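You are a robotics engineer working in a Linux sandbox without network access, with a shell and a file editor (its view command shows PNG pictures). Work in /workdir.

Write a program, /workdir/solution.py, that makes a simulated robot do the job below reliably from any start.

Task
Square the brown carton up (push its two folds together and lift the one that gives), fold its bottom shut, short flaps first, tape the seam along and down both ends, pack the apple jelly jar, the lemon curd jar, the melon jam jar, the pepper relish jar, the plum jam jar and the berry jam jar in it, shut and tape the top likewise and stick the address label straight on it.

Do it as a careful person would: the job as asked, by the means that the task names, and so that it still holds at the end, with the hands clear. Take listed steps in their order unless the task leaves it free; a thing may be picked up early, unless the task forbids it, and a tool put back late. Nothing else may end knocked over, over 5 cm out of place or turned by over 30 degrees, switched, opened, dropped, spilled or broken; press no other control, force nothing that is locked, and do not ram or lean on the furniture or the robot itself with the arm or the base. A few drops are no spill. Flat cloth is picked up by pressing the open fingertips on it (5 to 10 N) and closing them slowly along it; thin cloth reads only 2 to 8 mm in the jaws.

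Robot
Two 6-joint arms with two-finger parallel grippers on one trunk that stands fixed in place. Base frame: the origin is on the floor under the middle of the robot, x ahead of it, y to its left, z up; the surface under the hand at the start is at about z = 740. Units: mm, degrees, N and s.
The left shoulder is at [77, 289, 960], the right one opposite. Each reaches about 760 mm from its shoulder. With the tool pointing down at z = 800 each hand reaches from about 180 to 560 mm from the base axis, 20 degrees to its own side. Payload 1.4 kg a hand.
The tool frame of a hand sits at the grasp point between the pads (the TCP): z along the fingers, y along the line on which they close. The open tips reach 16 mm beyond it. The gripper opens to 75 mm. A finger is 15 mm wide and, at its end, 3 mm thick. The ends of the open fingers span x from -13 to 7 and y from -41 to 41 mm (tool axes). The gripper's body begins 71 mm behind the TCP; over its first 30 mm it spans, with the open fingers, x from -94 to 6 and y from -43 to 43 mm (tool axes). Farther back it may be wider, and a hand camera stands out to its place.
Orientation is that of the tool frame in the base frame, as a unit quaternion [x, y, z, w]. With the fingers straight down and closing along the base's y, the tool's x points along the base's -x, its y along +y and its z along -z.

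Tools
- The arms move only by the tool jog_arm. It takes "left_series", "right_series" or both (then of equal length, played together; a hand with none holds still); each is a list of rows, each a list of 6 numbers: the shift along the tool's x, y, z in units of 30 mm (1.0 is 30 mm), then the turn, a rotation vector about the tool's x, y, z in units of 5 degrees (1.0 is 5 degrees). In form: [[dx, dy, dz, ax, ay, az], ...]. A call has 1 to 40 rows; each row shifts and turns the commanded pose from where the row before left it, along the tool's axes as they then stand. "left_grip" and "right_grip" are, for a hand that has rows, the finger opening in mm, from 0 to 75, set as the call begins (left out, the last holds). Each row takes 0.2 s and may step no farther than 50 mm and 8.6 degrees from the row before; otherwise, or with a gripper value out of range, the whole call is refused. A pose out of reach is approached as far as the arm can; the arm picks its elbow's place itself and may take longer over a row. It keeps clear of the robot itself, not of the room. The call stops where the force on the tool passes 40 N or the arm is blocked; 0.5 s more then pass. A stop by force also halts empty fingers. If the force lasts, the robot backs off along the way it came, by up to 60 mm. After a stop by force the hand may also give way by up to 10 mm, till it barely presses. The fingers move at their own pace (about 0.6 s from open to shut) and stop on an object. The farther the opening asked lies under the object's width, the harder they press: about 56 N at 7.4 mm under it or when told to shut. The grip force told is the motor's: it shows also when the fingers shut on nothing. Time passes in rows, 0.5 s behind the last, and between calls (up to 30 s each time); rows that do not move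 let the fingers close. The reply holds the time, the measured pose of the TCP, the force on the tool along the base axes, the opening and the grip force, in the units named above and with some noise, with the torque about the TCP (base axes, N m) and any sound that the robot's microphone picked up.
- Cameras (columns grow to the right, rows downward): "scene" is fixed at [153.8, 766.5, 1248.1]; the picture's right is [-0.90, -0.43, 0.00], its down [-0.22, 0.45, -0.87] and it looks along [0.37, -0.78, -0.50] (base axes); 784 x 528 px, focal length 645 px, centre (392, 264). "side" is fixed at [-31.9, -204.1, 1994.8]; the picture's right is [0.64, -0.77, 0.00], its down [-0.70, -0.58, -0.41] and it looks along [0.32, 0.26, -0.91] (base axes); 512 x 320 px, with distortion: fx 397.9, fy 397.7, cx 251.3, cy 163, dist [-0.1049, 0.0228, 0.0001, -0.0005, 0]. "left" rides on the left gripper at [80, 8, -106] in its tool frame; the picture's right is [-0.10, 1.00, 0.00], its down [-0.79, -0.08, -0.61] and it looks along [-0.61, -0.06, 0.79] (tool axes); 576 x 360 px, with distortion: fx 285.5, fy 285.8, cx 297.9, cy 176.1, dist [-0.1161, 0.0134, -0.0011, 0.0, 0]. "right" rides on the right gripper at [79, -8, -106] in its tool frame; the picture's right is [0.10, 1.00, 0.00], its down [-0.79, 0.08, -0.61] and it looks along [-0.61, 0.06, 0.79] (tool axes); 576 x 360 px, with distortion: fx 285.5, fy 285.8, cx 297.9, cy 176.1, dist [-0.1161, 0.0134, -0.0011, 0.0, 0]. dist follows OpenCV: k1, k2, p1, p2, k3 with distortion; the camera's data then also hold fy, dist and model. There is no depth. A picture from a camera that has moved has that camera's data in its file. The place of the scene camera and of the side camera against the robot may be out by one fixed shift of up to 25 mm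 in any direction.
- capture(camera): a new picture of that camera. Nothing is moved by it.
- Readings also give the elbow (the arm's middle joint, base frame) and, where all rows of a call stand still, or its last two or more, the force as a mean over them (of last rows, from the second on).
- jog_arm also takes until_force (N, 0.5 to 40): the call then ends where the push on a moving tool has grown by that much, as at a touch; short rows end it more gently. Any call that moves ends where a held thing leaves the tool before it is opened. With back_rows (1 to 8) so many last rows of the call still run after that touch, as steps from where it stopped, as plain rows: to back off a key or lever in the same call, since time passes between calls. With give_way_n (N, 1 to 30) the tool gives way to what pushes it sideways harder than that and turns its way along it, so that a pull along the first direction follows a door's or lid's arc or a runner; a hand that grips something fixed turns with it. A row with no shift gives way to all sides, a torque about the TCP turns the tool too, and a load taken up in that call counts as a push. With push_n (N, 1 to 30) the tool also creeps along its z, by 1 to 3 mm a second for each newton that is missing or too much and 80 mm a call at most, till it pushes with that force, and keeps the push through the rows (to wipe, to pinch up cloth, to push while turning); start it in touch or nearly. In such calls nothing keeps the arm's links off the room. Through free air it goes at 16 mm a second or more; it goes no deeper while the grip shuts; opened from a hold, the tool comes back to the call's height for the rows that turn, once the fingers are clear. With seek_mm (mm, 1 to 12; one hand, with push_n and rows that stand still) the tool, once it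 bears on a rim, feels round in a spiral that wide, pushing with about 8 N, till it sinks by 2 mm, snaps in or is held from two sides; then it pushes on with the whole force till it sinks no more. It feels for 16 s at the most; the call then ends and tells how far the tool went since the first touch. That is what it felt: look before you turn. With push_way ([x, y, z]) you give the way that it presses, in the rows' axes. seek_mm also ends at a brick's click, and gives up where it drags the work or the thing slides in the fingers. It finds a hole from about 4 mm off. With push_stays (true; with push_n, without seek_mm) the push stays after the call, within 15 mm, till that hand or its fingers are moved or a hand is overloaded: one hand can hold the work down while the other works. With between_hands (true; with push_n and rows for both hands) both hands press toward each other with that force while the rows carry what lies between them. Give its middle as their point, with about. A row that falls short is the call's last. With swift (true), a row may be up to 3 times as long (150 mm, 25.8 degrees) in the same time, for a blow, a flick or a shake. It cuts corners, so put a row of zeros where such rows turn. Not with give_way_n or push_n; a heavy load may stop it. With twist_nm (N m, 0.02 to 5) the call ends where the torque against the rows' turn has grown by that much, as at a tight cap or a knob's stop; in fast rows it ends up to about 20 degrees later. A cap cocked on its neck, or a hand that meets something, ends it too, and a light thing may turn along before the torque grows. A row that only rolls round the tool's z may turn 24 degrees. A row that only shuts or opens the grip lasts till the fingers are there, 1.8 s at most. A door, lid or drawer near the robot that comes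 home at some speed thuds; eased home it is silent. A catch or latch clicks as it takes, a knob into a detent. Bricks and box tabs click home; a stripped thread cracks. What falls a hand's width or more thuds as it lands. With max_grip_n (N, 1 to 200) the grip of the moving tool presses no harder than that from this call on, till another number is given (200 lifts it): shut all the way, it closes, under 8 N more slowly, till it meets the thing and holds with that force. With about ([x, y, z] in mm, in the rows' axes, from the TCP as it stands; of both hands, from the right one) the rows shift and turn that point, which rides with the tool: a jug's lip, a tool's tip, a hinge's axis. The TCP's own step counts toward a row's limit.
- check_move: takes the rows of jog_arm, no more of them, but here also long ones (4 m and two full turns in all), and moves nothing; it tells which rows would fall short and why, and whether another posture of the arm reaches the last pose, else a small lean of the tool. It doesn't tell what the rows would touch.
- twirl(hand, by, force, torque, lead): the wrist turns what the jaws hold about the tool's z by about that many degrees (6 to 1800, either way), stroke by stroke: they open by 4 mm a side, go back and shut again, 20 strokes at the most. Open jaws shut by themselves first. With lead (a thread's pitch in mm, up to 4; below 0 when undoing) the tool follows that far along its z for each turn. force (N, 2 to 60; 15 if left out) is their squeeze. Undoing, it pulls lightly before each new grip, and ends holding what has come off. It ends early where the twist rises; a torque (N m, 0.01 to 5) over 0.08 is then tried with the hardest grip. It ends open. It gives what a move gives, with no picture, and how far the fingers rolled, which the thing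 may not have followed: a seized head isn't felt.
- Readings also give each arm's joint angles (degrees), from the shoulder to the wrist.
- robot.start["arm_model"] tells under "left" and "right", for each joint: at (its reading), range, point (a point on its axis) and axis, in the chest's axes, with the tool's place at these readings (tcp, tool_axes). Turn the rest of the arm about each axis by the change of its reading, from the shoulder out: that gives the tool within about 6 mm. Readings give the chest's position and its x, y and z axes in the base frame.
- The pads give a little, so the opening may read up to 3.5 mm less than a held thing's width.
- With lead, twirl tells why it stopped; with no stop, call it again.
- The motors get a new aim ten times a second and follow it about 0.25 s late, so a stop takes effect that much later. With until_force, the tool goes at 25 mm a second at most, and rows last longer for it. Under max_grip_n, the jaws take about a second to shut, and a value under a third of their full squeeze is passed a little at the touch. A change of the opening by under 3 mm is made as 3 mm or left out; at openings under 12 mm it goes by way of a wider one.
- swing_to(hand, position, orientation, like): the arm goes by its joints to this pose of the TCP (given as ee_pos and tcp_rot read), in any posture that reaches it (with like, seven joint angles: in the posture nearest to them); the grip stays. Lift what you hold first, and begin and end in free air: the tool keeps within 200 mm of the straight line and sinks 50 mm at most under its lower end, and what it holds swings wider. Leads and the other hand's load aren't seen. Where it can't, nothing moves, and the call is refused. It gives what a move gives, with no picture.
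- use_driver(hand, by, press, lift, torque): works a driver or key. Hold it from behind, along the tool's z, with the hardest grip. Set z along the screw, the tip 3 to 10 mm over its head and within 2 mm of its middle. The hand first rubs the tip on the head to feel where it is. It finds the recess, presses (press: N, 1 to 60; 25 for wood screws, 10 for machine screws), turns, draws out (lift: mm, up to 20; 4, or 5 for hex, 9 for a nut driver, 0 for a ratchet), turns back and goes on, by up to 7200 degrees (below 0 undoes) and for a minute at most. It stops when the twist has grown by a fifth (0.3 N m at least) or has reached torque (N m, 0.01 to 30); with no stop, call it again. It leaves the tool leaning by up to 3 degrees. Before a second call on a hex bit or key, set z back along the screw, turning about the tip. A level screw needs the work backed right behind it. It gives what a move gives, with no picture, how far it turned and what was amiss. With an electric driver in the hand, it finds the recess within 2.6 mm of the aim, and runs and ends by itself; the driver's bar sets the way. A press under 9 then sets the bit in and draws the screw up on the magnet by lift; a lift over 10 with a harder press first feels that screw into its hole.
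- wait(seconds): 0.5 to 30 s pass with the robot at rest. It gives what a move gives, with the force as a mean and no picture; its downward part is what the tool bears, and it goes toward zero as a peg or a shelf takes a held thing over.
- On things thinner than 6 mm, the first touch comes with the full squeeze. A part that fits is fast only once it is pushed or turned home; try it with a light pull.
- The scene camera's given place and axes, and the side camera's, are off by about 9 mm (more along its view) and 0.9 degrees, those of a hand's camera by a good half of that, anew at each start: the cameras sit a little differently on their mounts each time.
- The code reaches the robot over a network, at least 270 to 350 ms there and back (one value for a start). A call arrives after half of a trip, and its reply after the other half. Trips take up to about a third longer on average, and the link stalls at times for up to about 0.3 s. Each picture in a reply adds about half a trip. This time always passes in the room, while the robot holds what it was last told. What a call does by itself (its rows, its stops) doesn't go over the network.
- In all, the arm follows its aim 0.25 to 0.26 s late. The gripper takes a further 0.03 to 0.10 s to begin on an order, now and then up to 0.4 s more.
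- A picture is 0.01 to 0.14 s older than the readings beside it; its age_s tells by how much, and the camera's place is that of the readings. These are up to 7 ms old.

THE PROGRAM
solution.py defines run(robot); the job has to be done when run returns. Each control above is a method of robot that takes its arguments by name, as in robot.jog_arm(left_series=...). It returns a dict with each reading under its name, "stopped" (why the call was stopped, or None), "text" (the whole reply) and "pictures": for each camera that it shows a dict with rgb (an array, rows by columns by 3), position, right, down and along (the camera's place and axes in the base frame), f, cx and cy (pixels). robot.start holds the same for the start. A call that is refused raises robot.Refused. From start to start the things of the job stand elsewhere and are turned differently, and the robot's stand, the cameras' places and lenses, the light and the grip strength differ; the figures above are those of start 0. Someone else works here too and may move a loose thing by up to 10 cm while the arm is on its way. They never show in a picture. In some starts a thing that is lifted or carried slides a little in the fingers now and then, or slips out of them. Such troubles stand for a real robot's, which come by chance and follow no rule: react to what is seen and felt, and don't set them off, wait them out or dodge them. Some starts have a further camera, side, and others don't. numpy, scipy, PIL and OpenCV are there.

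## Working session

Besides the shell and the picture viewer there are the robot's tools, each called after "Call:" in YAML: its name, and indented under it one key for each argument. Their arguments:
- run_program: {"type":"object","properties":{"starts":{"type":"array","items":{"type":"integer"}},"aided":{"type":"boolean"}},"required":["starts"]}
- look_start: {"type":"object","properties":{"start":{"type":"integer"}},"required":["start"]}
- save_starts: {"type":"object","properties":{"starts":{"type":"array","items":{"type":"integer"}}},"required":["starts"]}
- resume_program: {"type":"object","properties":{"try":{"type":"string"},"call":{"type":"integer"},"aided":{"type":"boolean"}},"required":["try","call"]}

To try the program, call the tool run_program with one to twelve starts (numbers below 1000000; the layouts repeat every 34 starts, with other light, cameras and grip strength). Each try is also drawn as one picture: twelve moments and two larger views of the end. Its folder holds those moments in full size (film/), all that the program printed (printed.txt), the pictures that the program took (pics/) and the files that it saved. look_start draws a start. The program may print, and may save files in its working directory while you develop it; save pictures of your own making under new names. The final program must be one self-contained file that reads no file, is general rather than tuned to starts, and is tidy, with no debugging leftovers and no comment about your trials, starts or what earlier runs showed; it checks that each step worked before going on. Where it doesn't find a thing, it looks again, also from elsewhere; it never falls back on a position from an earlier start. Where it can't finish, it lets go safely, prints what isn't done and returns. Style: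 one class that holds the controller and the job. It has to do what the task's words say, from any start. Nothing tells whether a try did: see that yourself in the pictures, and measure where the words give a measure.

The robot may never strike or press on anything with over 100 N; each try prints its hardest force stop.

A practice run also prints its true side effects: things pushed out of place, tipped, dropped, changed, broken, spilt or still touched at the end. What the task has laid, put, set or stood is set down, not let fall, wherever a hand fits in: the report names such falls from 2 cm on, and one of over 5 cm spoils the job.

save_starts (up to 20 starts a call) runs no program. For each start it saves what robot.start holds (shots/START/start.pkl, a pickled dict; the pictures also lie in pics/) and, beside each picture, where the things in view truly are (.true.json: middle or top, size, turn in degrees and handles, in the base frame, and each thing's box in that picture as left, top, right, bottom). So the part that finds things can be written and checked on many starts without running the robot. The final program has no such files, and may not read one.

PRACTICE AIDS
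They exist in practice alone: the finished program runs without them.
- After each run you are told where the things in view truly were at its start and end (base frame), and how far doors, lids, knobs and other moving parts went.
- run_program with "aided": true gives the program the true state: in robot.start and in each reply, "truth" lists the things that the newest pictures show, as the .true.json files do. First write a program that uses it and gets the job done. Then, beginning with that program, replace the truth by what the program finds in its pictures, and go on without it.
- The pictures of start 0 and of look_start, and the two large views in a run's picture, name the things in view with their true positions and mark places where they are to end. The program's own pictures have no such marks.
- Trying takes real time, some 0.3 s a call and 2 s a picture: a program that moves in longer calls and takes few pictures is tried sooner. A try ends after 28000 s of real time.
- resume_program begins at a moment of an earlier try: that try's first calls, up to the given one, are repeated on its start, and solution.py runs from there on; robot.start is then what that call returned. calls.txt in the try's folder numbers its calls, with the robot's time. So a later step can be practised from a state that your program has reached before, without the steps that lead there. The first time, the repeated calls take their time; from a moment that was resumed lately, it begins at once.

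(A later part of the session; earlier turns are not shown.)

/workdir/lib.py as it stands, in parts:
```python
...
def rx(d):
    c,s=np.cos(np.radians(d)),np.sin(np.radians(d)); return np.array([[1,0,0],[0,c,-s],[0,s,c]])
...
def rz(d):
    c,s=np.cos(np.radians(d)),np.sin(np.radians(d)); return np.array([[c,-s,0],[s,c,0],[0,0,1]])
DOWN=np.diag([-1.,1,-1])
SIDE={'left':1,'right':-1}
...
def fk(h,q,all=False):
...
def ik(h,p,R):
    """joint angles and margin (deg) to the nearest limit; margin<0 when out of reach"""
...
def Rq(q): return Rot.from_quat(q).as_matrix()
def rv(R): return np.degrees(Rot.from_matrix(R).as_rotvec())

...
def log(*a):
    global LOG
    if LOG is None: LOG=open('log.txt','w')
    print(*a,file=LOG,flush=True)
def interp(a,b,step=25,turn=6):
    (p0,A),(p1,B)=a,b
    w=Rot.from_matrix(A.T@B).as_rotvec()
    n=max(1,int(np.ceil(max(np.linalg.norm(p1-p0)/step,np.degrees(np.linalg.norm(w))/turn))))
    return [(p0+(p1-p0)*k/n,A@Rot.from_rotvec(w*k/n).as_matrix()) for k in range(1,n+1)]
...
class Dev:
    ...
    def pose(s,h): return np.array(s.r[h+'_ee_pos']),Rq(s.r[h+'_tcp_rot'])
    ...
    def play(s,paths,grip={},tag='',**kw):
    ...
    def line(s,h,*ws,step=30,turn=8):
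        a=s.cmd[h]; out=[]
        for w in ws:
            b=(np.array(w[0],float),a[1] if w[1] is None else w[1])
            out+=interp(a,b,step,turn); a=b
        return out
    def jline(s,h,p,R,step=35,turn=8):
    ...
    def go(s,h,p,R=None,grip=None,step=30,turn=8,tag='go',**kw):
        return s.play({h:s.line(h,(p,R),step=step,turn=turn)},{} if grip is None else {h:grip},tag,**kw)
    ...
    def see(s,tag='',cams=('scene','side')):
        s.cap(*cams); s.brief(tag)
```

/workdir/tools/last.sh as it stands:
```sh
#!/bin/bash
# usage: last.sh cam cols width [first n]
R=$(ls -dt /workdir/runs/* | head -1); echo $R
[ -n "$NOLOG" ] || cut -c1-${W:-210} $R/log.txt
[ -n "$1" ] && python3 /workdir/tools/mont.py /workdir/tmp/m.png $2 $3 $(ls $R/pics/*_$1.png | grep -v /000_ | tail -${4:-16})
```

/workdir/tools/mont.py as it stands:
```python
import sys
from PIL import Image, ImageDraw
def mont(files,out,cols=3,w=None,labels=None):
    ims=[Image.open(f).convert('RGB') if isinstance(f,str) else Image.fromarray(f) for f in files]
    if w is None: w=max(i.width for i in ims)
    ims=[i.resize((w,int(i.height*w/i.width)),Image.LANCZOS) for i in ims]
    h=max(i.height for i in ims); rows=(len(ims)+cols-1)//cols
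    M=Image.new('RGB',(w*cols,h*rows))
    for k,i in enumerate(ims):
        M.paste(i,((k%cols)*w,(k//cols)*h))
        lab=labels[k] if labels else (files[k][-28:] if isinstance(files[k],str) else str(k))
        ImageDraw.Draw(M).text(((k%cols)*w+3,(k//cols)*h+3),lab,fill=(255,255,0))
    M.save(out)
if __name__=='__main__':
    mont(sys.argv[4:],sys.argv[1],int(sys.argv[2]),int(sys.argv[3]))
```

View /workdir/tmp/m.png

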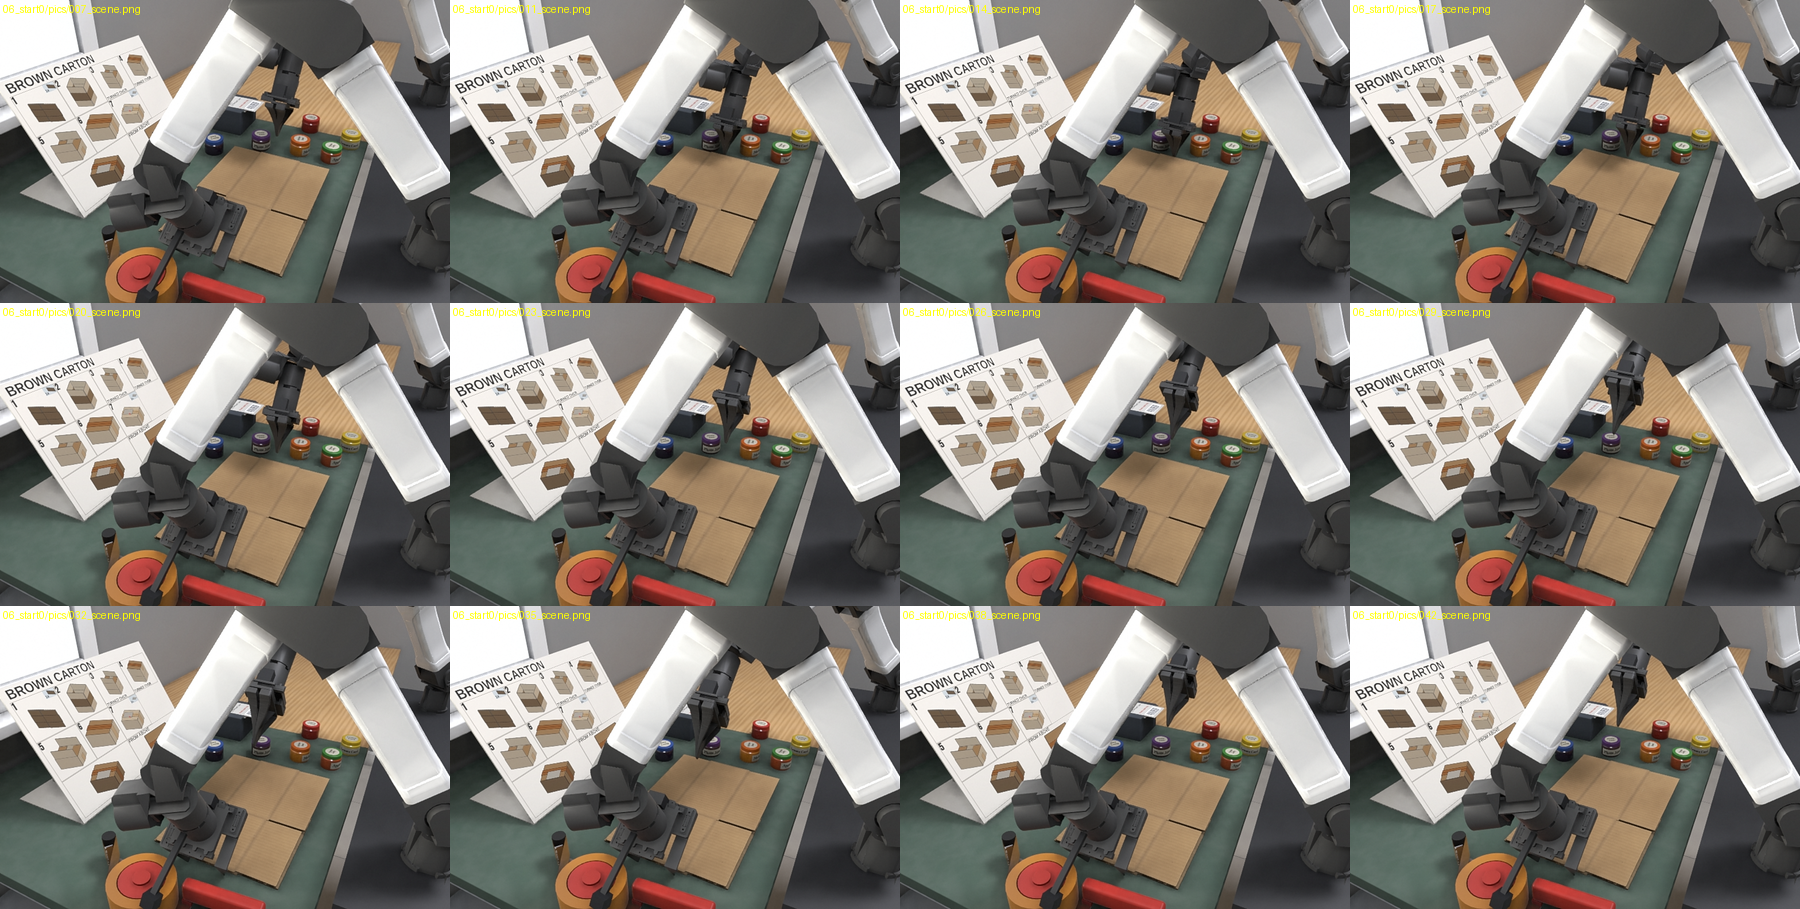

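```bash
cd /workdir; cat > solution.py <<'E'
import sys; sys.path.insert(0,'/workdir')
from lib import *
def at(tip,R): return np.array(tip,float)-R@[0,0,16]
def run(robot):
    d=Dev(robot)
    RL=rx(-30)@rz(-90)@DOWN      # points down and to -y, curved side to the carton
    RR=rx(25)@rz(90)@DOWN
    d.play({'left':d.jline('left',at([380,360,800],RL),RL),'right':d.jline('right',at([390,-36,830],RR),RR)},{'left':70,'right':0})
    d.play({'left':d.line('left',(at([380,355,732],RL),RL),step=10),'right':d.line('right',(at([390,-36,734],RR),RR),step=10)})
    d.go('right',at([385,10,738],RR),step=5)
    d.see('push')
    d.go('right',at([385,30,745],RR),step=5)
    d.see('push')
    for th in (10,20,40,60,80,100,115):
        t=np.radians(th); R=rx(25+min(th,60)*0.4)@rz(90)@DOWN
        r=125 if th<30 else 135
        d.go('right',at([385,150-r*np.cos(t),745+r*np.sin(t)],R),R,step=8)
        d.see(th)
    d.go('right',at([385,60,900],R),R,step=15)
    d.see('rel')
    robot.wait(seconds=5); d.see('rel5')
E
```

```text
(no output)
```

Call:
run_program:
  starts: [0]
  aided: true

```text
start 0: the program ran to its end; ended at 46 s after 35 calls; force stops 0; side effects: none; picture: runs/007_start0/film.png
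truly, at the start (base frame, mm): brown carton middle [380.0, 230.0, 742.0], turned -90.0 degrees; apple jelly jar middle [265.0, -85.0, 761.0], turned -99.0 degrees; brown carton inside top [335.0, 230.0, 818.0], turned -90.0 degrees; lemon curd jar middle [234.0, -181.0, 761.0], turned -174.0 degrees; melon jam jar middle [347.0, -85.0, 761.0], turned -81.0 degrees; pepper relish jar middle [356.0, -225.0, 761.0], turned -9.0 degrees; plum jam jar middle [450.0, -66.0, 761.0], turned -143.0 degrees; berry jam jar middle [552.0, 11.0, 761.0], turned 52.0 degrees; address label middle [550.0, -160.0, 815.0], turned -90.0 degrees; brown carton back bottom flap middle [291.0, 80.0, 751.0], turned to 0.0 degrees (shut 90.0, open 0.0); brown carton back wall middle [380.0, 80.0, 751.0], turned to 178.0 degrees (shut 90.0, open 0.0); brown carton right bottom flap middle [295.0, 50.0, 744.0], turned to -0.0 degrees (shut 90.0, open 0.0); brown carton right wall middle [380.0, 50.0, 744.0], turned to 2.0 degrees (shut 90.0, open 0.0); brown carton front bottom flap middle [291.0, 230.0, 742.0], turned to 0.0 degrees (shut 90.0, open 0.0); brown carton back top flap middle [469.0, 80.0, 751.0], turned to 0.0 degrees (shut 90.0, open 0.0); brown carton left bottom flap middle [295.0, 260.0, 748.0], turned to 0.0 degrees (shut 90.0, open 0.0)
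truly, at the end (base frame, mm): brown carton middle [365.0, 254.0, 742.0], turned -89.0 degrees; apple jelly jar middle [265.0, -85.0, 761.0], turned -99.0 degrees; brown carton inside top [320.0, 253.0, 819.0], turned -89.0 degrees; lemon curd jar middle [234.0, -181.0, 761.0], turned -174.0 degrees; melon jam jar middle [347.0, -85.0, 761.0], turned -81.0 degrees; pepper relish jar middle [356.0, -225.0, 761.0], turned -9.0 degrees; plum jam jar middle [450.0, -66.0, 761.0], turned -143.0 degrees; berry jam jar middle [552.0, 11.0, 761.0], turned 52.0 degrees; address label middle [550.0, -160.0, 815.0], turned -90.0 degrees; brown carton left wall middle [364.0, 284.0, 748.0], turned to 2.0 degrees (shut 90.0, open 0.0); red tape gun middle [404.0, 452.0, 769.0], turned 5.0 degrees; brown carton left top flap middle [449.0, 285.0, 748.0], turned to 0.0 degrees (shut 90.0, open 0.0); brown carton front top flap middle [454.0, 255.0, 742.0], turned to 0.1 degrees (shut 90.0, open 0.0); brown carton left bottom flap middle [279.0, 283.0, 748.0], turned to 0.0 degrees (shut 90.0, open 0.0); brown carton back wall middle [367.0, 104.0, 751.0], turned to 178.0 degrees (shut 90.0, open 0.0); brown carton front bottom flap middle [276.0, 252.0, 742.0], turned to -0.0 degrees (shut 90.0, open 0.0)
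truly, parts that move: brown carton back bottom flap turns from 90 (shut) to 0 (open) degrees: 0 at the start, 0 to 0 on the way, 0 at the end; brown carton back wall turns from 90 (shut) to 0 (open) degrees: 178 at the start, 178 to 178 on the way, 178 at the end; brown carton right bottom flap turns from 90 (shut) to 0 (open) degrees: -0 at the start, -0 to -0 on the way, -0 at the end; brown carton right wall turns from 90 (shut) to 0 (open) degrees: 2 at the start, 2 to 2 on the way, 2 at the end; brown carton front bottom flap turns from 90 (shut) to 0 (open) degrees: 0 at the start, 0 to 0 on the way, -0 at the end; brown carton back top flap turns from 90 (shut) to 0 (open) degrees: 0 at the start, 0 to 0.1 on the way, 0.1 at the end; brown carton left bottom flap turns from 90 (shut) to 0 (open) degrees: 0 at the start, 0 to 0 on the way, 0 at the end; brown carton left wall turns from 90 (shut) to 0 (open) degrees: 2 at the start, 2 to 2 on the way, 2 at the end
```

```bash
cd /workdir; W=150 tools/last.sh scene 4 450
```

```text
/workdir/runs/007_start0
 t=3.5 left p=[377.7 370.9 822.8] d=[-2.3  2.9  8.9] dR=[1.8 1.8 2.5] F=[ 0.4 -0.9  1.3] op=70.0 g=0.0 q=[ -19.   27.  109.   55.   64. -108.]
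 t=3.5 right p=[394.2 -44.7 855.2] d=[ 4.2 -1.9 10.7] dR=[-0.2 -0.7 -1.4] F=[-0.1  0.   1.6] op=0.0 g=43.1 q=[ 34.  29.  97.  38.  70. -52.]
 t=6.4 left p=[383.2 367.7 756.8] d=[ 3.2  4.7 10.9] dR=[ 0.8 -0.3 -0. ] F=[-0.7  1.7  6.8] op=70.0 g=0.0 q=[ -19.   36.  113.   42.   62. -112.]
 t=6.4 right p=[394.6 -44.1 757.4] d=[ 4.6 -1.3  8.9] dR=[-0.4 -0.6 -0.8] F=[0.2 1.2 2.4] op=0.0 g=43.5 q=[ 34.  40. 104.  21.  70. -52.]
go t=9.2 right p=[388.2 -19.3 756.3] d=[  3.2 -22.5   3.8] dR=[-2.9 -0.3 -1.2] F=[-2.9 -7.7  3.4] op=0.0 g=42.8 q=[ 38.  43.  99.  23.  73. -48.]
  T push root=[380.0, 247.0, 742.0] yaw=-91.0 tilt=0 sz=[210.0, 101.0, 4.0] bw=178 in=[336.0, 248.0, 819.0] lbf=0 ltf=0 lw=2 rtf=-0 rw=2
go t=12.3 right p=[386.5 -15.1 756.9] d=[  1.5 -38.3  -2.6] dR=[-6.   0.4 -2.3] F=[ -3.  -10.1   3.2] op=0.0 g=42.8 q=[ 40.  44.  95.  28.  76. -46.]
  T push root=[379.0, 250.0, 743.0] yaw=-91.0 tilt=1 sz=[210.0, 101.0, 4.0] bw=178 in=[334.0, 250.0, 820.0] lbf=0 ltf=0 lw=2 rtf=-0 rw=2
go t=15.1 right p=[380.2 -13.8 759.6] d=[ -4.8 -32.9 -21.1] dR=[-8.2  1.9 -2. ] F=[ 4.8  0.  -1.9] op=0.0 g=43.0 q=[ 40.  43.  97.  27.  74. -46.]
  T 10 root=[365.0, 252.0, 744.0] yaw=-89.0 tilt=1 sz=[210.0, 101.0, 4.0] bw=178 in=[321.0, 250.0, 821.0] ltf=0 lw=2 rbf=-0 rtf=0 rw=2
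go t=17.8 right p=[380.3 -11.5 779.4] d=[ -4.7 -35.3 -21.8] dR=[-9.   1.8 -2.1] F=[ 5.  -1.2 -1.4] op=0.0 g=42.7 q=[ 39.  40.  98.  27.  71. -46.]
  T 20 root=[365.0, 254.0, 750.0] yaw=-89.0 tilt=3 sz=[210.0, 101.0, 4.0] bw=178 ftf=0 in=[321.0, 258.0, 827.0] ltf=0 lw=2 rtf=0 rw=2
go t=20.9 right p=[385.4  33.  834. ] d=[ 0.4 -3.1 -9.9] dR=[-1.9  0.2 -0.2] F=[ 4.8  3.4 -0.8] op=0.0 g=42.4 q=[ 39.  33. 100.  20.  60. -44.]
  T 40 root=[365.0, 254.0, 742.0] yaw=-89.0 tilt=0 sz=[210.0, 101.0, 4.0] btf=0 bw=178 in=[320.0, 253.0, 819.0] ltf=0 lw=2 rtf=0 rw=2
go t=24.2 right p=[382.4  59.9 853.9] d=[ -2.6 -10.5 -18.5] dR=[-2.7  1.4 -0.3] F=[ 0.7  0.1 -1.9] op=0.0 g=43.1 q=[ 40.  32. 100.  14.  56. -39.]
  T 60 root=[365.0, 254.0, 742.0] yaw=-89.0 tilt=0 sz=[210.0, 101.0, 4.0] btf=0 bw=178 in=[320.0, 253.0, 819.0] ltf=0 lw=2 rtf=0 rw=2
go t=27.4 right p=[384.7 111.6 893.6] d=[-0.3 -2.9  5.2] dR=[ 1.  -0.8  0.7] F=[-4.9 -4.1 -1. ] op=0.0 g=43.9 q=[ 44.  34.  90.  16.  56. -35.]
  T 80 root=[365.0, 254.0, 742.0] yaw=-89.0 tilt=0 sz=[210.0, 101.0, 4.0] bw=178 ftf=0 in=[320.0, 253.0, 819.0] lbf=0 ltf=0 lw=2 rw=2
go t=30.6 right p=[385.6 159.  895.1] d=[ 0.6 -2.4  6.7] dR=[ 1.1 -0.8  0.8] F=[-4.4 -4.5 -0.7] op=0.0 g=43.0 q=[ 48.  41.  79.  19.  59. -31.]
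  T 100 root=[365.0, 254.0, 742.0] yaw=-89.0 tilt=0 sz=[210.0, 101.0, 4.0] bw=178 fbf=-0 ftf=0 in=[320.0, 253.0, 819.0] lbf=0 ltf=0 lw=2
go t=33.5 right p=[386.3 192.7 885.7] d=[ 1.3 -2.3  7.9] dR=[ 1.  -0.7  0.8] F=[-4.3 -5.5 -0.6] op=0.0 g=43.2 q=[ 50.  48.  69.  21.  61. -29.]
  T 115 root=[365.0, 254.0, 742.0] yaw=-89.0 tilt=0 sz=[210.0, 101.0, 4.0] bw=178 fbf=-0 ftf=0 in=[320.0, 253.0, 819.0] lbf=0 ltf=0 lw=2
go t=37.8 right p=[392.6  52.6 903.4] d=[ 7.6  4.7 -7.1] dR=[-0.6 -0.1 -0.9] F=[4.  3.5 0.6] op=0.0 g=43.3 q=[ 38.  27.  97.  20.  54. -40.]
  T rel root=[365.0, 254.0, 742.0] yaw=-89.0 tilt=0 sz=[210.0, 101.0, 4.0] bw=178 ftf=0 in=[320.0, 253.0, 819.0] lbf=0 ltf=0 lw=2 rw=2
  T rel5 root=[365.0, 254.0, 742.0] yaw=-89.0 tilt=0 sz=[210.0, 101.0, 4.0] bw=178 ftf=0 in=[320.0, 253.0, 819.0] lbf=0 ltf=0 lw=2 rw=2
```

View /workdir/tmp/m.png

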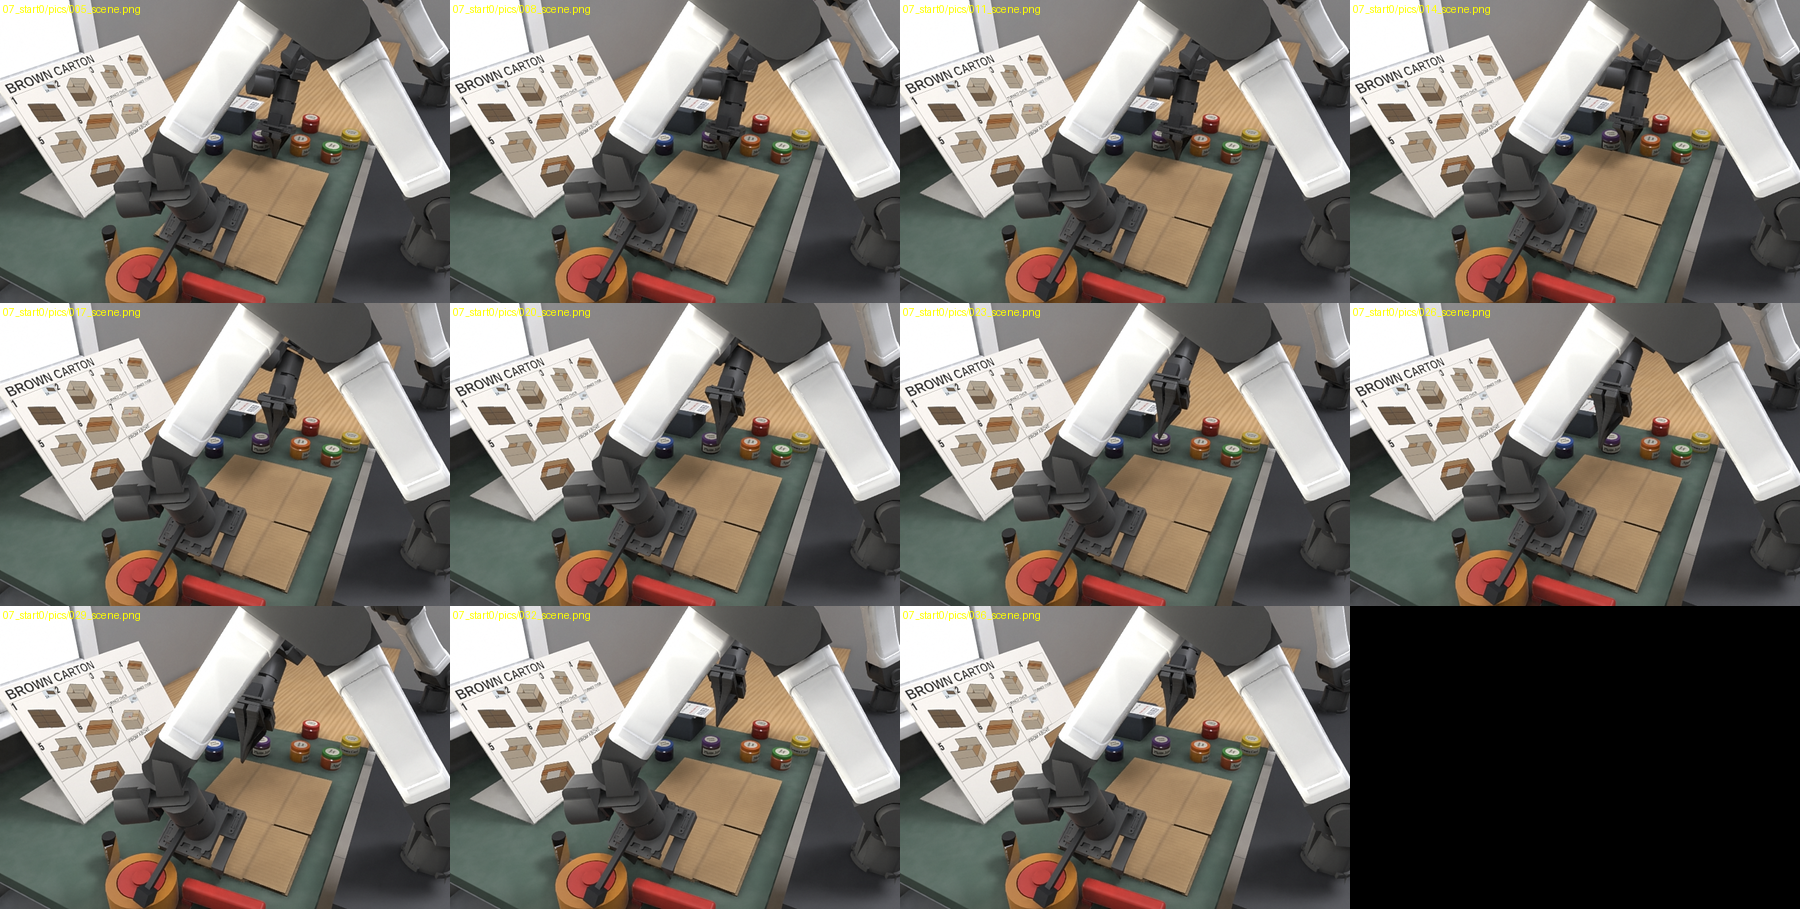

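```bash
cd /workdir; cat >> lib.py <<'E'

def jac(h,q):
    s=SIDE[h]; p,R,P,Rs=fk(h,q,True)
    ax=[np.array([0,0,-s*1.]),Rs[0][:,1],Rs[0][:,1],Rs[0][:,1],s*Rs[3][:,2],-s*Rs[4][:,0]]
    pt=[np.array([60,300*s,960.]),P[0],P[1],P[2],P[3],P[3]]
    return np.array([np.r_[np.cross(a,p-o)/1000,a] for a,o in zip(ax,pt)]).T
E
python3 - <<'E'
from lib import *
np.set_printoptions(precision=2)
for s in (0,34,68):
  L=pickle.load(open(f'runs/005_start{s}/cal.pkl','rb'))
  for h in SIDE:
    E=[];T=[]
    for e in L:
        if e['h']!=h: continue
        r=e['r']; q=ik(h,np.array(r[h+'_ee_pos']),Rq(r[h+'_tcp_rot']))[0]; qc=ik(h,*e['cmd'])[0]
        E.append(qc-q); T.append(-jac(h,q).T@np.r_[r[h+'_ft_force'],r[h+'_ft_torque']])
    E=np.array(E);T=np.array(T)
    print(s,h,'kp',np.array([np.polyfit(np.radians(E[:,j]),T[:,j],1)[0] for j in range(6)]),'off',np.array([np.polyfit(np.radians(E[:,j]),T[:,j],1)[1] for j in range(6)]))
    if s==0 and h=='left': print(np.c_[E,T])
    print('   emax',E.max(0),'emin',E.min(0))
E
```

```text
0 left kp [ 15.89 -26.56  70.93 -52.42  -1.8    3.34] off [-0.03  0.09  0.36  0.28  0.03  0.02]
[[-0.26 -1.3   1.23 -0.87  0.38 -0.39 -0.41  0.55  1.57  1.03  0.13  0.09]
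 [-0.41 -0.48  0.79 -0.82 -0.66  0.62 -0.15  0.29  0.93  0.51  0.14 -0.06]
 [ 0.35  0.77 -1.21  0.82  0.53  0.58  0.11 -0.54 -1.41 -0.77 -0.15  0.18]
 [-0.28 -0.28  0.25  0.8  -0.45 -0.31 -0.23  0.31  0.94  0.52  0.14 -0.04]
 [ 0.55 -0.59  0.82 -0.76  0.81  0.55  0.15  0.33  1.03  0.52 -0.14  0.05]
 [-0.09 -0.01 -0.02  0.31 -0.22  0.51 -0.19  0.36  1.34  0.82  0.16 -0.09]
 [-0.02  0.01 -0.03  0.01 -0.01 -0.02 -0.01  0.38  1.27  0.73 -0.02 -0.06]
 [-0.75  1.27 -1.22  1.15 -0.85 -0.16 -0.13 -0.67 -1.61 -0.92  0.14 -0.16]
 [-0.63 -0.65  0.68 -0.27  0.25  0.07 -0.49  0.27  1.39  1.02  0.29  0.01]
 [-0.43  1.7  -1.59  1.04 -0.35  0.51  0.09 -0.58 -1.89 -1.29 -0.07  0.23]
 [-0.98  1.77 -1.55  1.08 -0.98 -0.15 -0.08 -0.67 -1.83 -1.19 -0.11  0.13]
 [-0.1  -0.2   0.65 -0.2  -0.24  1.02 -0.18  0.3   0.91  0.33  0.23 -0.04]
 [ 0.14  1.1  -1.44  1.46  0.33  1.23  0.35 -0.68 -1.64 -0.89 -0.15  0.11]
 [-0.34  1.96 -2.32  1.49 -1.23  0.66 -0.15 -0.74 -2.06 -1.37 -0.09  0.2 ]]
   emax [0.55 1.96 1.23 1.49 0.81 1.23] emin [-0.98 -1.3  -2.32 -0.87 -1.23 -0.39]
0 right kp [ 29.16 -23.64  77.74 -56.38   3.68   0.81] off [-0.03 -0.24 -0.2  -0.42  0.05  0.  ]
   emax [0.42 1.34 1.35 1.18 0.87 0.77] emin [-0.51 -1.49 -1.43 -1.34 -0.91 -0.76]
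34 left kp [ 16.05 -22.55  61.15 -45.59  -4.68   6.27] off [ 0.01  0.05  0.15  0.2  -0.01 -0.  ]
   emax [0.77 1.68 1.13 1.84 1.06 1.1 ] emin [-0.94 -1.02 -2.53 -0.87 -1.42 -0.48]
34 right kp [ 21.06 -20.21  71.63 -52.12   0.78   1.14] off [-0.06 -0.24  0.1  -0.32  0.02  0.  ]
   emax [0.66 1.53 1.1  1.41 0.72 0.94] emin [-0.48 -1.45 -2.02 -1.25 -0.98 -0.96]
68 left kp [ 14.46 -29.14  67.72 -46.66  -4.81   2.95] off [-0.01  0.12  0.51  0.36 -0.02  0.02]
   emax [0.65 1.62 1.09 1.54 0.82 1.15] emin [-0.84 -0.8  -1.91 -0.89 -1.26 -0.69]
68 right kp [ 57.22 -23.62  81.03 -52.83   2.25   0.97] off [-0.11 -0.23  0.02 -0.33  0.05 -0.  ]
   emax [0.42 1.7  1.06 1.04 1.   0.82] emin [-0.43 -1.39 -1.71 -1.11 -0.61 -0.82]
```

```bash
cd /workdir; cat >> lib.py <<'E'
KP=np.array([80,80,80,10,10,10.])
def loaded(h,p,R,F,at=(0,0,0)):
    """command pose that makes the hand at (p,R) exert F at tool point `at`"""
    q=ik(h,np.array(p,float),R)[0]; F=np.array(F,float)
    return fk(h,q+np.degrees(jac(h,q).T@np.r_[F,np.cross(R@np.array(at)/1000,F)]/KP))
def exerted(h,cmd,pose,at=(0,0,0)):
    q=ik(h,*pose)[0]; tau=KP*np.radians(ik(h,*cmd)[0]-q); J=jac(h,q)
    Jv=J[:3]+np.cross(J[3:].T,pose[1]@np.array(at)/1000).T
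    w=1/np.array([.8,1.8,1.8,.2,.15,.1])
    return np.linalg.lstsq(Jv.T*w[:,None],tau*w,rcond=None)[0]
E
cat > solution.py <<'E'
import sys; sys.path.insert(0,'/workdir')
from lib import *
TIP=np.array([-3,0,16.])
def at(tip,R): return np.array(tip,float)-R@TIP
def run(robot):
    d=Dev(robot)
    RL=rx(-30)@rz(-90)@DOWN      # points down and to -y, curved side to the carton
    RR=rx(25)@rz(90)@DOWN
    d.play({'left':d.jline('left',at([380,360,800],RL),RL),'right':d.jline('right',at([390,-36,830],RR),RR)},{'left':70,'right':0})
    d.play({'left':d.line('left',(at([380,355,732],RL),RL),step=10),'right':d.line('right',(at([390,-36,734],RR),RR),step=10)})
    d.go('right',at([380,10,738],RR),step=5)
    d.see('push')
    RL=rx(-40)@DOWN; RR=rx(40)@DOWN
    d.go('right',d.cmd['right'][0]+[0,-20,60]); d.go('left',d.cmd['left'][0]+[0,0,60],grip=0)
    d.play({'left':d.jline('left',at([380,365,780],RL),RL),'right':d.jline('right',at([380,-20,790],RR),RR)},{'left':0,'right':0})
    d.play({'left':d.line('left',(at([380,365,734],RL),RL),step=10),'right':d.line('right',(at([380,-20,734],RR),RR),step=10)})
    des={'left':(at([380,352,740],RL),RL),'right':(at([380,-8,740],RR),RR)}
    for F,up in ((4,0),(8,0),(14,0),(20,0),(26,0),(32,0),(32,8),(28,16),(20,30)):
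        P={}
        for h in SIDE:
            p,R=des[h]; p=p+[0,0,up if h=='right' else 0]
            P[h]=interp(d.cmd[h],loaded(h,p,R,[0,-SIDE[h]*F,-1 if up==0 else 0],TIP),6,2)
        n=max(map(len,P.values()))
        P={h:interp(d.cmd[h],P[h][-1],np.linalg.norm(P[h][-1][0]-d.cmd[h][0])/n+1e-6,99) for h in P}
        d.play(P)
        for h in SIDE: log('     ',F,up,h,'tip',d.pose(h)[0]+d.pose(h)[1]@TIP,'Fmodel',exerted(h,d.cmd[h],d.pose(h),TIP),'dR',rv(d.pose(h)[1]@des[h][1].T))
        d.see(F)
E
```

```text
(no output)
```

Call:
run_program:
  starts: [0]
  aided: true

```text
start 0: the program ran to its end; ended at 46 s after 36 calls; force stops 0; side effects: parcel gun is still touched; picture: runs/008_start0/film.png
truly, at the start (base frame, mm): brown carton middle [380.0, 230.0, 742.0], turned -90.0 degrees; apple jelly jar middle [265.0, -85.0, 761.0], turned -99.0 degrees; brown carton inside top [335.0, 230.0, 818.0], turned -90.0 degrees; lemon curd jar middle [234.0, -181.0, 761.0], turned -174.0 degrees; melon jam jar middle [347.0, -85.0, 761.0], turned -81.0 degrees; pepper relish jar middle [356.0, -225.0, 761.0], turned -9.0 degrees; plum jam jar middle [450.0, -66.0, 761.0], turned -143.0 degrees; berry jam jar middle [552.0, 11.0, 761.0], turned 52.0 degrees; address label middle [550.0, -160.0, 815.0], turned -90.0 degrees; brown carton back bottom flap middle [291.0, 80.0, 751.0], turned to 0.0 degrees (shut 90.0, open 0.0); brown carton back wall middle [380.0, 80.0, 751.0], turned to 178.0 degrees (shut 90.0, open 0.0); brown carton right bottom flap middle [295.0, 50.0, 744.0], turned to -0.0 degrees (shut 90.0, open 0.0); brown carton right wall middle [380.0, 50.0, 744.0], turned to 2.0 degrees (shut 90.0, open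 0.0); brown carton front bottom flap middle [291.0, 230.0, 742.0], turned to 0.0 degrees (shut 90.0, open 0.0); brown carton back top flap middle [469.0, 80.0, 751.0], turned to 0.0 degrees (shut 90.0, open 0.0); brown carton left bottom flap middle [295.0, 260.0, 748.0], turned to 0.0 degrees (shut 90.0, open 0.0)
truly, at the end (base frame, mm): brown carton middle [379.0, 253.0, 742.0], turned -93.0 degrees; apple jelly jar middle [265.0, -85.0, 761.0], turned -99.0 degrees; brown carton inside top [335.0, 256.0, 818.0], turned -93.0 degrees; lemon curd jar middle [234.0, -181.0, 761.0], turned -174.0 degrees; melon jam jar middle [347.0, -85.0, 761.0], turned -81.0 degrees; pepper relish jar middle [356.0, -225.0, 761.0], turned -9.0 degrees; plum jam jar middle [453.0, -58.0, 761.0], turned -147.0 degrees; berry jam jar middle [552.0, 11.0, 761.0], turned 52.0 degrees; address label middle [550.0, -160.0, 815.0], turned -90.0 degrees; brown carton left wall middle [381.0, 283.0, 748.0], turned to 2.0 degrees (shut 90.0, open 0.0); brown carton left bottom flap middle [296.0, 288.0, 748.0], turned to 0.0 degrees (shut 90.0, open 0.0); brown carton right wall middle [370.0, 73.0, 744.0], turned to 2.0 degrees (shut 90.0, open 0.0); brown carton front bottom flap middle [290.0, 258.0, 742.0], turned to 0.0 degrees (shut 90.0, open 0.0); brown carton back wall middle [372.0, 104.0, 751.0], turned to 178.0 degrees (shut 90.0, open 0.0); brown carton right top flap middle [455.0, 69.0, 744.0], turned to -0.0 degrees (shut 90.0, open 0.0); brown carton left top flap middle [465.0, 279.0, 748.0], turned to 0.0 degrees (shut 90.0, open 0.0)
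truly, parts that move: brown carton back bottom flap turns from 90 (shut) to 0 (open) degrees: 0 at the start, 0 to 0 on the way, 0 at the end; brown carton back wall turns from 90 (shut) to 0 (open) degrees: 178 at the start, 178 to 178 on the way, 178 at the end; brown carton right bottom flap turns from 90 (shut) to 0 (open) degrees: -0 at the start, -0 to -0 on the way, -0 at the end; brown carton right wall turns from 90 (shut) to 0 (open) degrees: 2 at the start, 2 to 2 on the way, 2 at the end; brown carton front bottom flap turns from 90 (shut) to 0 (open) degrees: 0 at the start, 0 to 0 on the way, 0 at the end; brown carton back top flap turns from 90 (shut) to 0 (open) degrees: 0 at the start, 0 to 0 on the way, 0 at the end; brown carton left bottom flap turns from 90 (shut) to 0 (open) degrees: 0 at the start, 0 to 0 on the way, 0 at the end; brown carton left wall turns from 90 (shut) to 0 (open) degrees: 2 at the start, 2 to 2 on the way, 2 at the end
```

```bash
cd /workdir; W=150 tools/last.sh scene 4 450 8 | tail -46 | sed 's/p=\[[^]]*\] d=\[[^]]*\] dR=\[[^]]*\]//; s/op=.*//'
```

```text
 t=19.3 right  F=[-3.9 -1.5  8.1] 
 t=21.2 left  F=[1.3 5.8 9.1] 
 t=21.2 right  F=[-3.3 -1.8  2.2] 
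      4 0 left tip [381.9 351.1 758.9] Fmodel [ 0.1 -7.  -8.4] dR [-2.5  0.2  1.3]
      4 0 right tip [380.6  -1.3 753.1] Fmodel [ 0.   3.7 -3. ] dR [ 2.5 -1.3  1.1]
  T 4 bw=178 in=[336.0, 252.0, 819.0] lbf=0 ltf=0 lw=2 rbf=-0 rtf=-0 rw=2
 t=24.0 left  F=[0.5 3.2 5.5] 
 t=24.0 right  F=[-3.1 -1.5  1.9] 
      8 0 left tip [384.  334.7 762.5] Fmodel [-0.6 -5.7 -5.1] dR [-4.9  0.3  1.4]
      8 0 right tip [380.5  11.3 758.2] Fmodel [-0.   2.8 -0.5] dR [ 4.2 -1.9  1.9]
  T 8 root=[380.0, 258.0, 742.0] yaw=-92.0 tilt=0 sz=[210.0, 101.0, 4.0] bw=178 in=[336.0, 259.0, 818.0] lbf=0 ltf=0 lw=2 rtf=-0 rw=2
 t=27.1 left  F=[0.  1.5 4.7] 
 t=27.1 right  F=[-2.6 -1.8  1.4] 
      14 0 left tip [382.8 310.5 771.7] Fmodel [-1.8 -5.  -2.8] dR [-10.1   1.4   2.4]
      14 0 right tip [379.9  32.4 772.3] Fmodel [-0.   2.3  0.5] dR [ 8.8 -3.4  4.3]
  T 14 root=[380.0, 258.0, 742.0] yaw=-92.0 tilt=0 sz=[210.0, 101.0, 4.0] bw=178 in=[336.0, 259.0, 818.0] lbf=0 ltf=0 lw=2 rbf=-0 rtf=-0 rw=2
 t=30.3 left  F=[0.7 1.2 4.1] 
 t=30.3 right  F=[-3.3 -1.3  1.5] 
      20 0 left tip [377.3 288.4 784.7] Fmodel [-2.  -5.2 -2.2] dR [-15.6   4.4   3.9]
      20 0 right tip [377.   51.6 788.5] Fmodel [-0.   2.7 -0. ] dR [13.9 -4.1  6.7]
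  T 20 root=[380.0, 256.0, 742.0] yaw=-92.0 tilt=0 sz=[210.0, 101.0, 4.0] bw=178 fbf=0 in=[335.0, 258.0, 818.0] lbf=0 ltf=0 lw=2 rtf=-0 rw=2
 t=33.3 left  F=[-0.7  0.3  2.2] 
 t=33.3 right  F=[-2.1 -2.2  0.2] 
      26 0 left tip [363.3 263.9 794.5] Fmodel [-0.5 -2.9 -0. ] dR [-20.5  10.4   5.4]
      26 0 right tip [370.6  69.9 802.2] Fmodel [-0.2  1.3  1.4] dR [18.  -5.3  9.5]
  T 26 root=[379.0, 253.0, 742.0] yaw=-93.0 tilt=0 sz=[210.0, 101.0, 4.0] bw=178 fbf=0 in=[335.0, 256.0, 818.0] lbf=0 lw=2 rbf=-0 rtf=-0 rw=2
 t=36.4 left  F=[-0.4  0.8  1.5] 
 t=36.4 right  F=[-1.8 -2.3  0. ] 
      32 0 left tip [360.4 245.2 808.6] Fmodel [-0.3 -2.2  0.7] dR [-25.1  14.1   7.3]
      32 0 right tip [365.6  86.1 819.6] Fmodel [-0.4  1.7  1.1] dR [22.7 -6.1 12.3]
  T 32 root=[379.0, 253.0, 742.0] yaw=-93.0 tilt=0 sz=[210.0, 101.0, 4.0] bbf=0 bw=178 fbf=0 in=[335.0, 256.0, 818.0] lbf=0 lw=2 rbf=-0 rw=2
 t=39.2 left  F=[-1.  -0.6  0.3] 
 t=39.2 right  F=[-0.3 -0.6 -2.4] 
      32 8 left tip [361.6 244.3 810.1] Fmodel [-0.8 -2.   1.2] dR [-25.6  14.    7.7]
      32 8 right tip [364.2  87.6 822.9] Fmodel [-0.7  0.3  1.2] dR [23.3 -5.8 12.6]
  T 32 root=[379.0, 253.0, 742.0] yaw=-93.0 tilt=0 sz=[210.0, 101.0, 4.0] bbf=0 bw=178 fbf=0 in=[335.0, 256.0, 818.0] lbf=0 lw=2 rbf=-0 rw=2
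 t=41.8 left  F=[-0.1 -0.1  0.4] 
 t=41.8 right  F=[ 0.1  1.  -3. ] 
      28 16 left tip [360.1 247.6 808.5] Fmodel [-0.4  0.9 -0.5] dR [-24.8  14.4   7.6]
      28 16 right tip [363.4  83.6 826.8] Fmodel [ 0.4 -1.2 -0.5] dR [22.5 -4.6 12.1]
  T 28 root=[379.0, 253.0, 742.0] yaw=-93.0 tilt=0 sz=[210.0, 101.0, 4.0] bbf=0 bw=178 fbf=0 in=[335.0, 256.0, 818.0] lbf=0 lw=2 rbf=-0 rw=2
 t=45.2 left  F=[-1.4 -2.2  1.5] 
 t=45.2 right  F=[ 3.9  2.9 -2.5] 
      20 30 left tip [356.1 266.5 790.5] Fmodel [ 0.9  2.9 -0.4] dR [-19.6  12.    4.9]
      20 30 right tip [375.8  63.9 820.7] Fmodel [-0.1 -2.  -0.5] dR [16.7 -4.   7.9]
  T 20 root=[379.0, 253.0, 742.0] yaw=-93.0 tilt=0 sz=[210.0, 101.0, 4.0] bw=178 fbf=0 in=[335.0, 256.0, 818.0] lbf=0 ltf=0 lw=2 rtf=-0 rw=2
```

View /workdir/tmp/m.png

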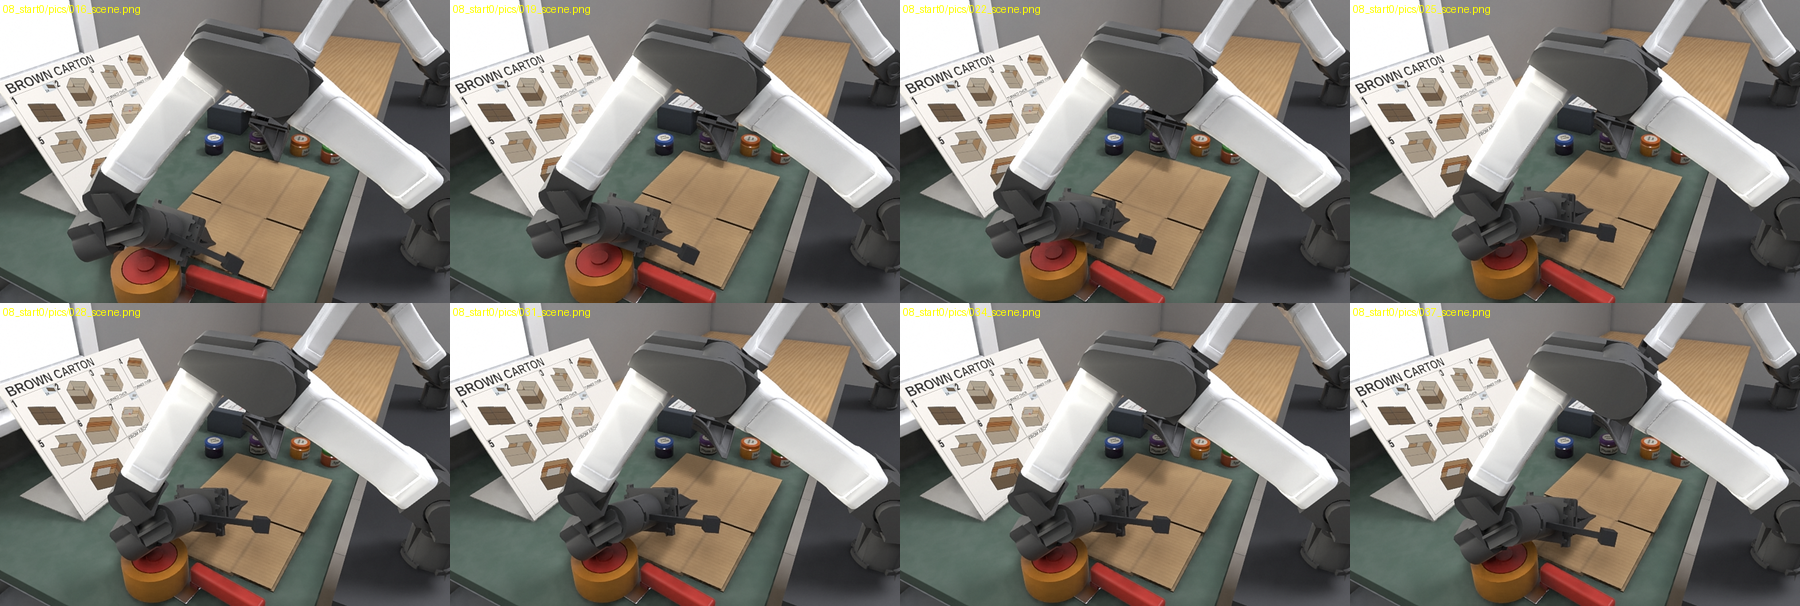

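```bash
cd /workdir; cat >> lib.py <<'E'
TIP=np.array([-3,0,16.])
def at(tip,R,off=TIP): return np.array(tip,float)-R@np.array(off,float)
def _tip(s,h,off=TIP): return s.pose(h)[0]+s.pose(h)[1]@np.array(off,float)
Dev.tip=_tip
def _both(s,goal,grip={},step=8,turn=3,tag='',**kw):
    n=max(len(interp(s.cmd[h],goal[h],step,turn)) for h in goal)
    P={}
    for h in goal:
        q0=ik(h,*s.cmd[h])[0]; q1,m=ik(h,*goal[h])
        if m<0: log('UNREACH',h,goal[h][0],q1,m)
        P[h]=[fk(h,q0+(q1-q0)*k/n) for k in range(1,n+1)]
    return s.play(P,grip,tag,**kw)
Dev.both=_both
def _show(s,tag,hs=SIDE):
    for h in hs:
        log(f"{tag} t={s.r['clock']} {h[0]} tip={s.tip(h)} Fm={exerted(h,s.cmd[h],s.pose(h),TIP)} F={s.F(h)} op={s.r[h+'_opening']}")
    ex=[l for l in s.r['text'].split('\n') if not any(l.startswith(k) for k in ('clock','left_','right_','chest','left joints','right joints'))]
    if ex or s.r['stopped']: log('   !!',s.r['stopped'],ex)
Dev.show=_show
E
cat > solution.py <<'E'
import sys; sys.path.insert(0,'/workdir')
from lib import *
def run(robot):
    d=Dev(robot)
    R={'left':rx(-18)@DOWN,'right':rx(18)@DOWN}
    y={'left':350,'right':-37}
    d.play({h:d.jline(h,at([385,y[h],820],R[h]),R[h]) for h in SIDE},{'left':0,'right':0})
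    d.play({h:d.line(h,(at([382,y[h],730],R[h]),R[h]),step=10) for h in SIDE})
    z={h:d.tip(h)[2] for h in SIDE}
    d.both({h:loaded(h,at([380,y[h]-SIDE[h]*12,z[h]-2],R[h]),R[h],[0,-SIDE[h]*5,-1],TIP) for h in SIDE})
    d.see('push',('scene',))
    for F,up in ((8,0),(12,0),(18,0),(24,0),(30,0),(30,8),(30,16),(25,30)):
        mid=(d.tip('left')[1]+d.tip('right')[1])/2
        d.both({h:loaded(h,at([380,d.tip(h)[1]+(157-mid),z[h]-2+(up if h=='right' else 0)],R[h]),R[h],[0,-SIDE[h]*F,-1 if up==0 else 0],TIP) for h in SIDE})
        log('     ',F,up,[rv(d.pose(h)[1]@R[h].T) for h in SIDE])
        d.see(F)
E
```

```text
(no output)
```

Call:
run_program:
  starts: [0]
  aided: true

```text
start 0: the program ran to its end; ended at 31 s after 28 calls; force stops 0; side effects: parcel is still touched; parcel right is still touched; parcel back is still touched; picture: runs/009_start0/film.png
truly, at the start (base frame, mm): brown carton middle [380.0, 230.0, 742.0], turned -90.0 degrees; apple jelly jar middle [265.0, -85.0, 761.0], turned -99.0 degrees; brown carton inside top [335.0, 230.0, 818.0], turned -90.0 degrees; lemon curd jar middle [234.0, -181.0, 761.0], turned -174.0 degrees; melon jam jar middle [347.0, -85.0, 761.0], turned -81.0 degrees; pepper relish jar middle [356.0, -225.0, 761.0], turned -9.0 degrees; plum jam jar middle [450.0, -66.0, 761.0], turned -143.0 degrees; berry jam jar middle [552.0, 11.0, 761.0], turned 52.0 degrees; address label middle [550.0, -160.0, 815.0], turned -90.0 degrees; brown carton back bottom flap middle [291.0, 80.0, 751.0], turned to 0.0 degrees (shut 90.0, open 0.0); brown carton back wall middle [380.0, 80.0, 751.0], turned to 178.0 degrees (shut 90.0, open 0.0); brown carton right bottom flap middle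 [295.0, 50.0, 744.0], turned to -0.0 degrees (shut 90.0, open 0.0); brown carton right wall middle [380.0, 50.0, 744.0], turned to 2.0 degrees (shut 90.0, open 0.0); brown carton front bottom flap middle [291.0, 230.0, 742.0], turned to 0.0 degrees (shut 90.0, open 0.0); brown carton back top flap middle [469.0, 80.0, 751.0], turned to 0.0 degrees (shut 90.0, open 0.0); brown carton left bottom flap middle [295.0, 260.0, 748.0], turned to 0.0 degrees (shut 90.0, open 0.0)
truly, at the end (base frame, mm): brown carton middle [380.0, 236.0, 742.0], turned -91.0 degrees; apple jelly jar middle [265.0, -85.0, 761.0], turned -99.0 degrees; brown carton inside top [336.0, 237.0, 818.0], turned -91.0 degrees; lemon curd jar middle [234.0, -181.0, 761.0], turned -174.0 degrees; melon jam jar middle [347.0, -85.0, 761.0], turned -81.0 degrees; pepper relish jar middle [356.0, -225.0, 761.0], turned -9.0 degrees; plum jam jar middle [451.0, -66.0, 761.0], turned -144.0 degrees; berry jam jar middle [552.0, 11.0, 761.0], turned 52.0 degrees; address label middle [550.0, -160.0, 815.0], turned -90.0 degrees; brown carton left wall middle [381.0, 267.0, 755.0], turned to 7.2 degrees (shut 90.0, open 0.0); brown carton right wall middle [377.0, 56.0, 751.0], turned to 7.3 degrees (shut 90.0, open 0.0); brown carton back wall middle [377.0, 87.0, 765.0], turned to 172.8 degrees (shut 90.0, open 0.0); brown carton left top flap middle [466.0, 265.0, 755.0], turned to 0.0 degrees (shut 90.0, open 0.0); brown carton left bottom flap middle [296.0, 268.0, 755.0], turned to 0.0 degrees (shut 90.0, open 0.0); red tape gun middle [404.0, 452.0, 769.0], turned 5.0 degrees; brown carton right bottom flap middle [292.0, 58.0, 751.0], turned to -0.0 degrees (shut 90.0, open 0.0)
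truly, parts that move: brown carton back bottom flap turns from 90 (shut) to 0 (open) degrees: 0 at the start, 0 to 0 on the way, 0 at the end; brown carton back wall turns from 90 (shut) to 0 (open) degrees: 178 at the start, 172.8 to 178 on the way, 172.8 at the end; brown carton right bottom flap turns from 90 (shut) to 0 (open) degrees: -0 at the start, -0 to -0 on the way, -0 at the end; brown carton right wall turns from 90 (shut) to 0 (open) degrees: 2 at the start, 2 to 7.3 on the way, 7.3 at the end; brown carton front bottom flap turns from 90 (shut) to 0 (open) degrees: 0 at the start, 0 to 0 on the way, 0 at the end; brown carton back top flap turns from 90 (shut) to 0 (open) degrees: 0 at the start, 0 to 0 on the way, 0 at the end; brown carton left bottom flap turns from 90 (shut) to 0 (open) degrees: 0 at the start, 0 to 0 on the way, 0 at the end; brown carton left wall turns from 90 (shut) to 0 (open) degrees: 2 at the start, 2 to 7.2 on the way, 7.2 at the end
```

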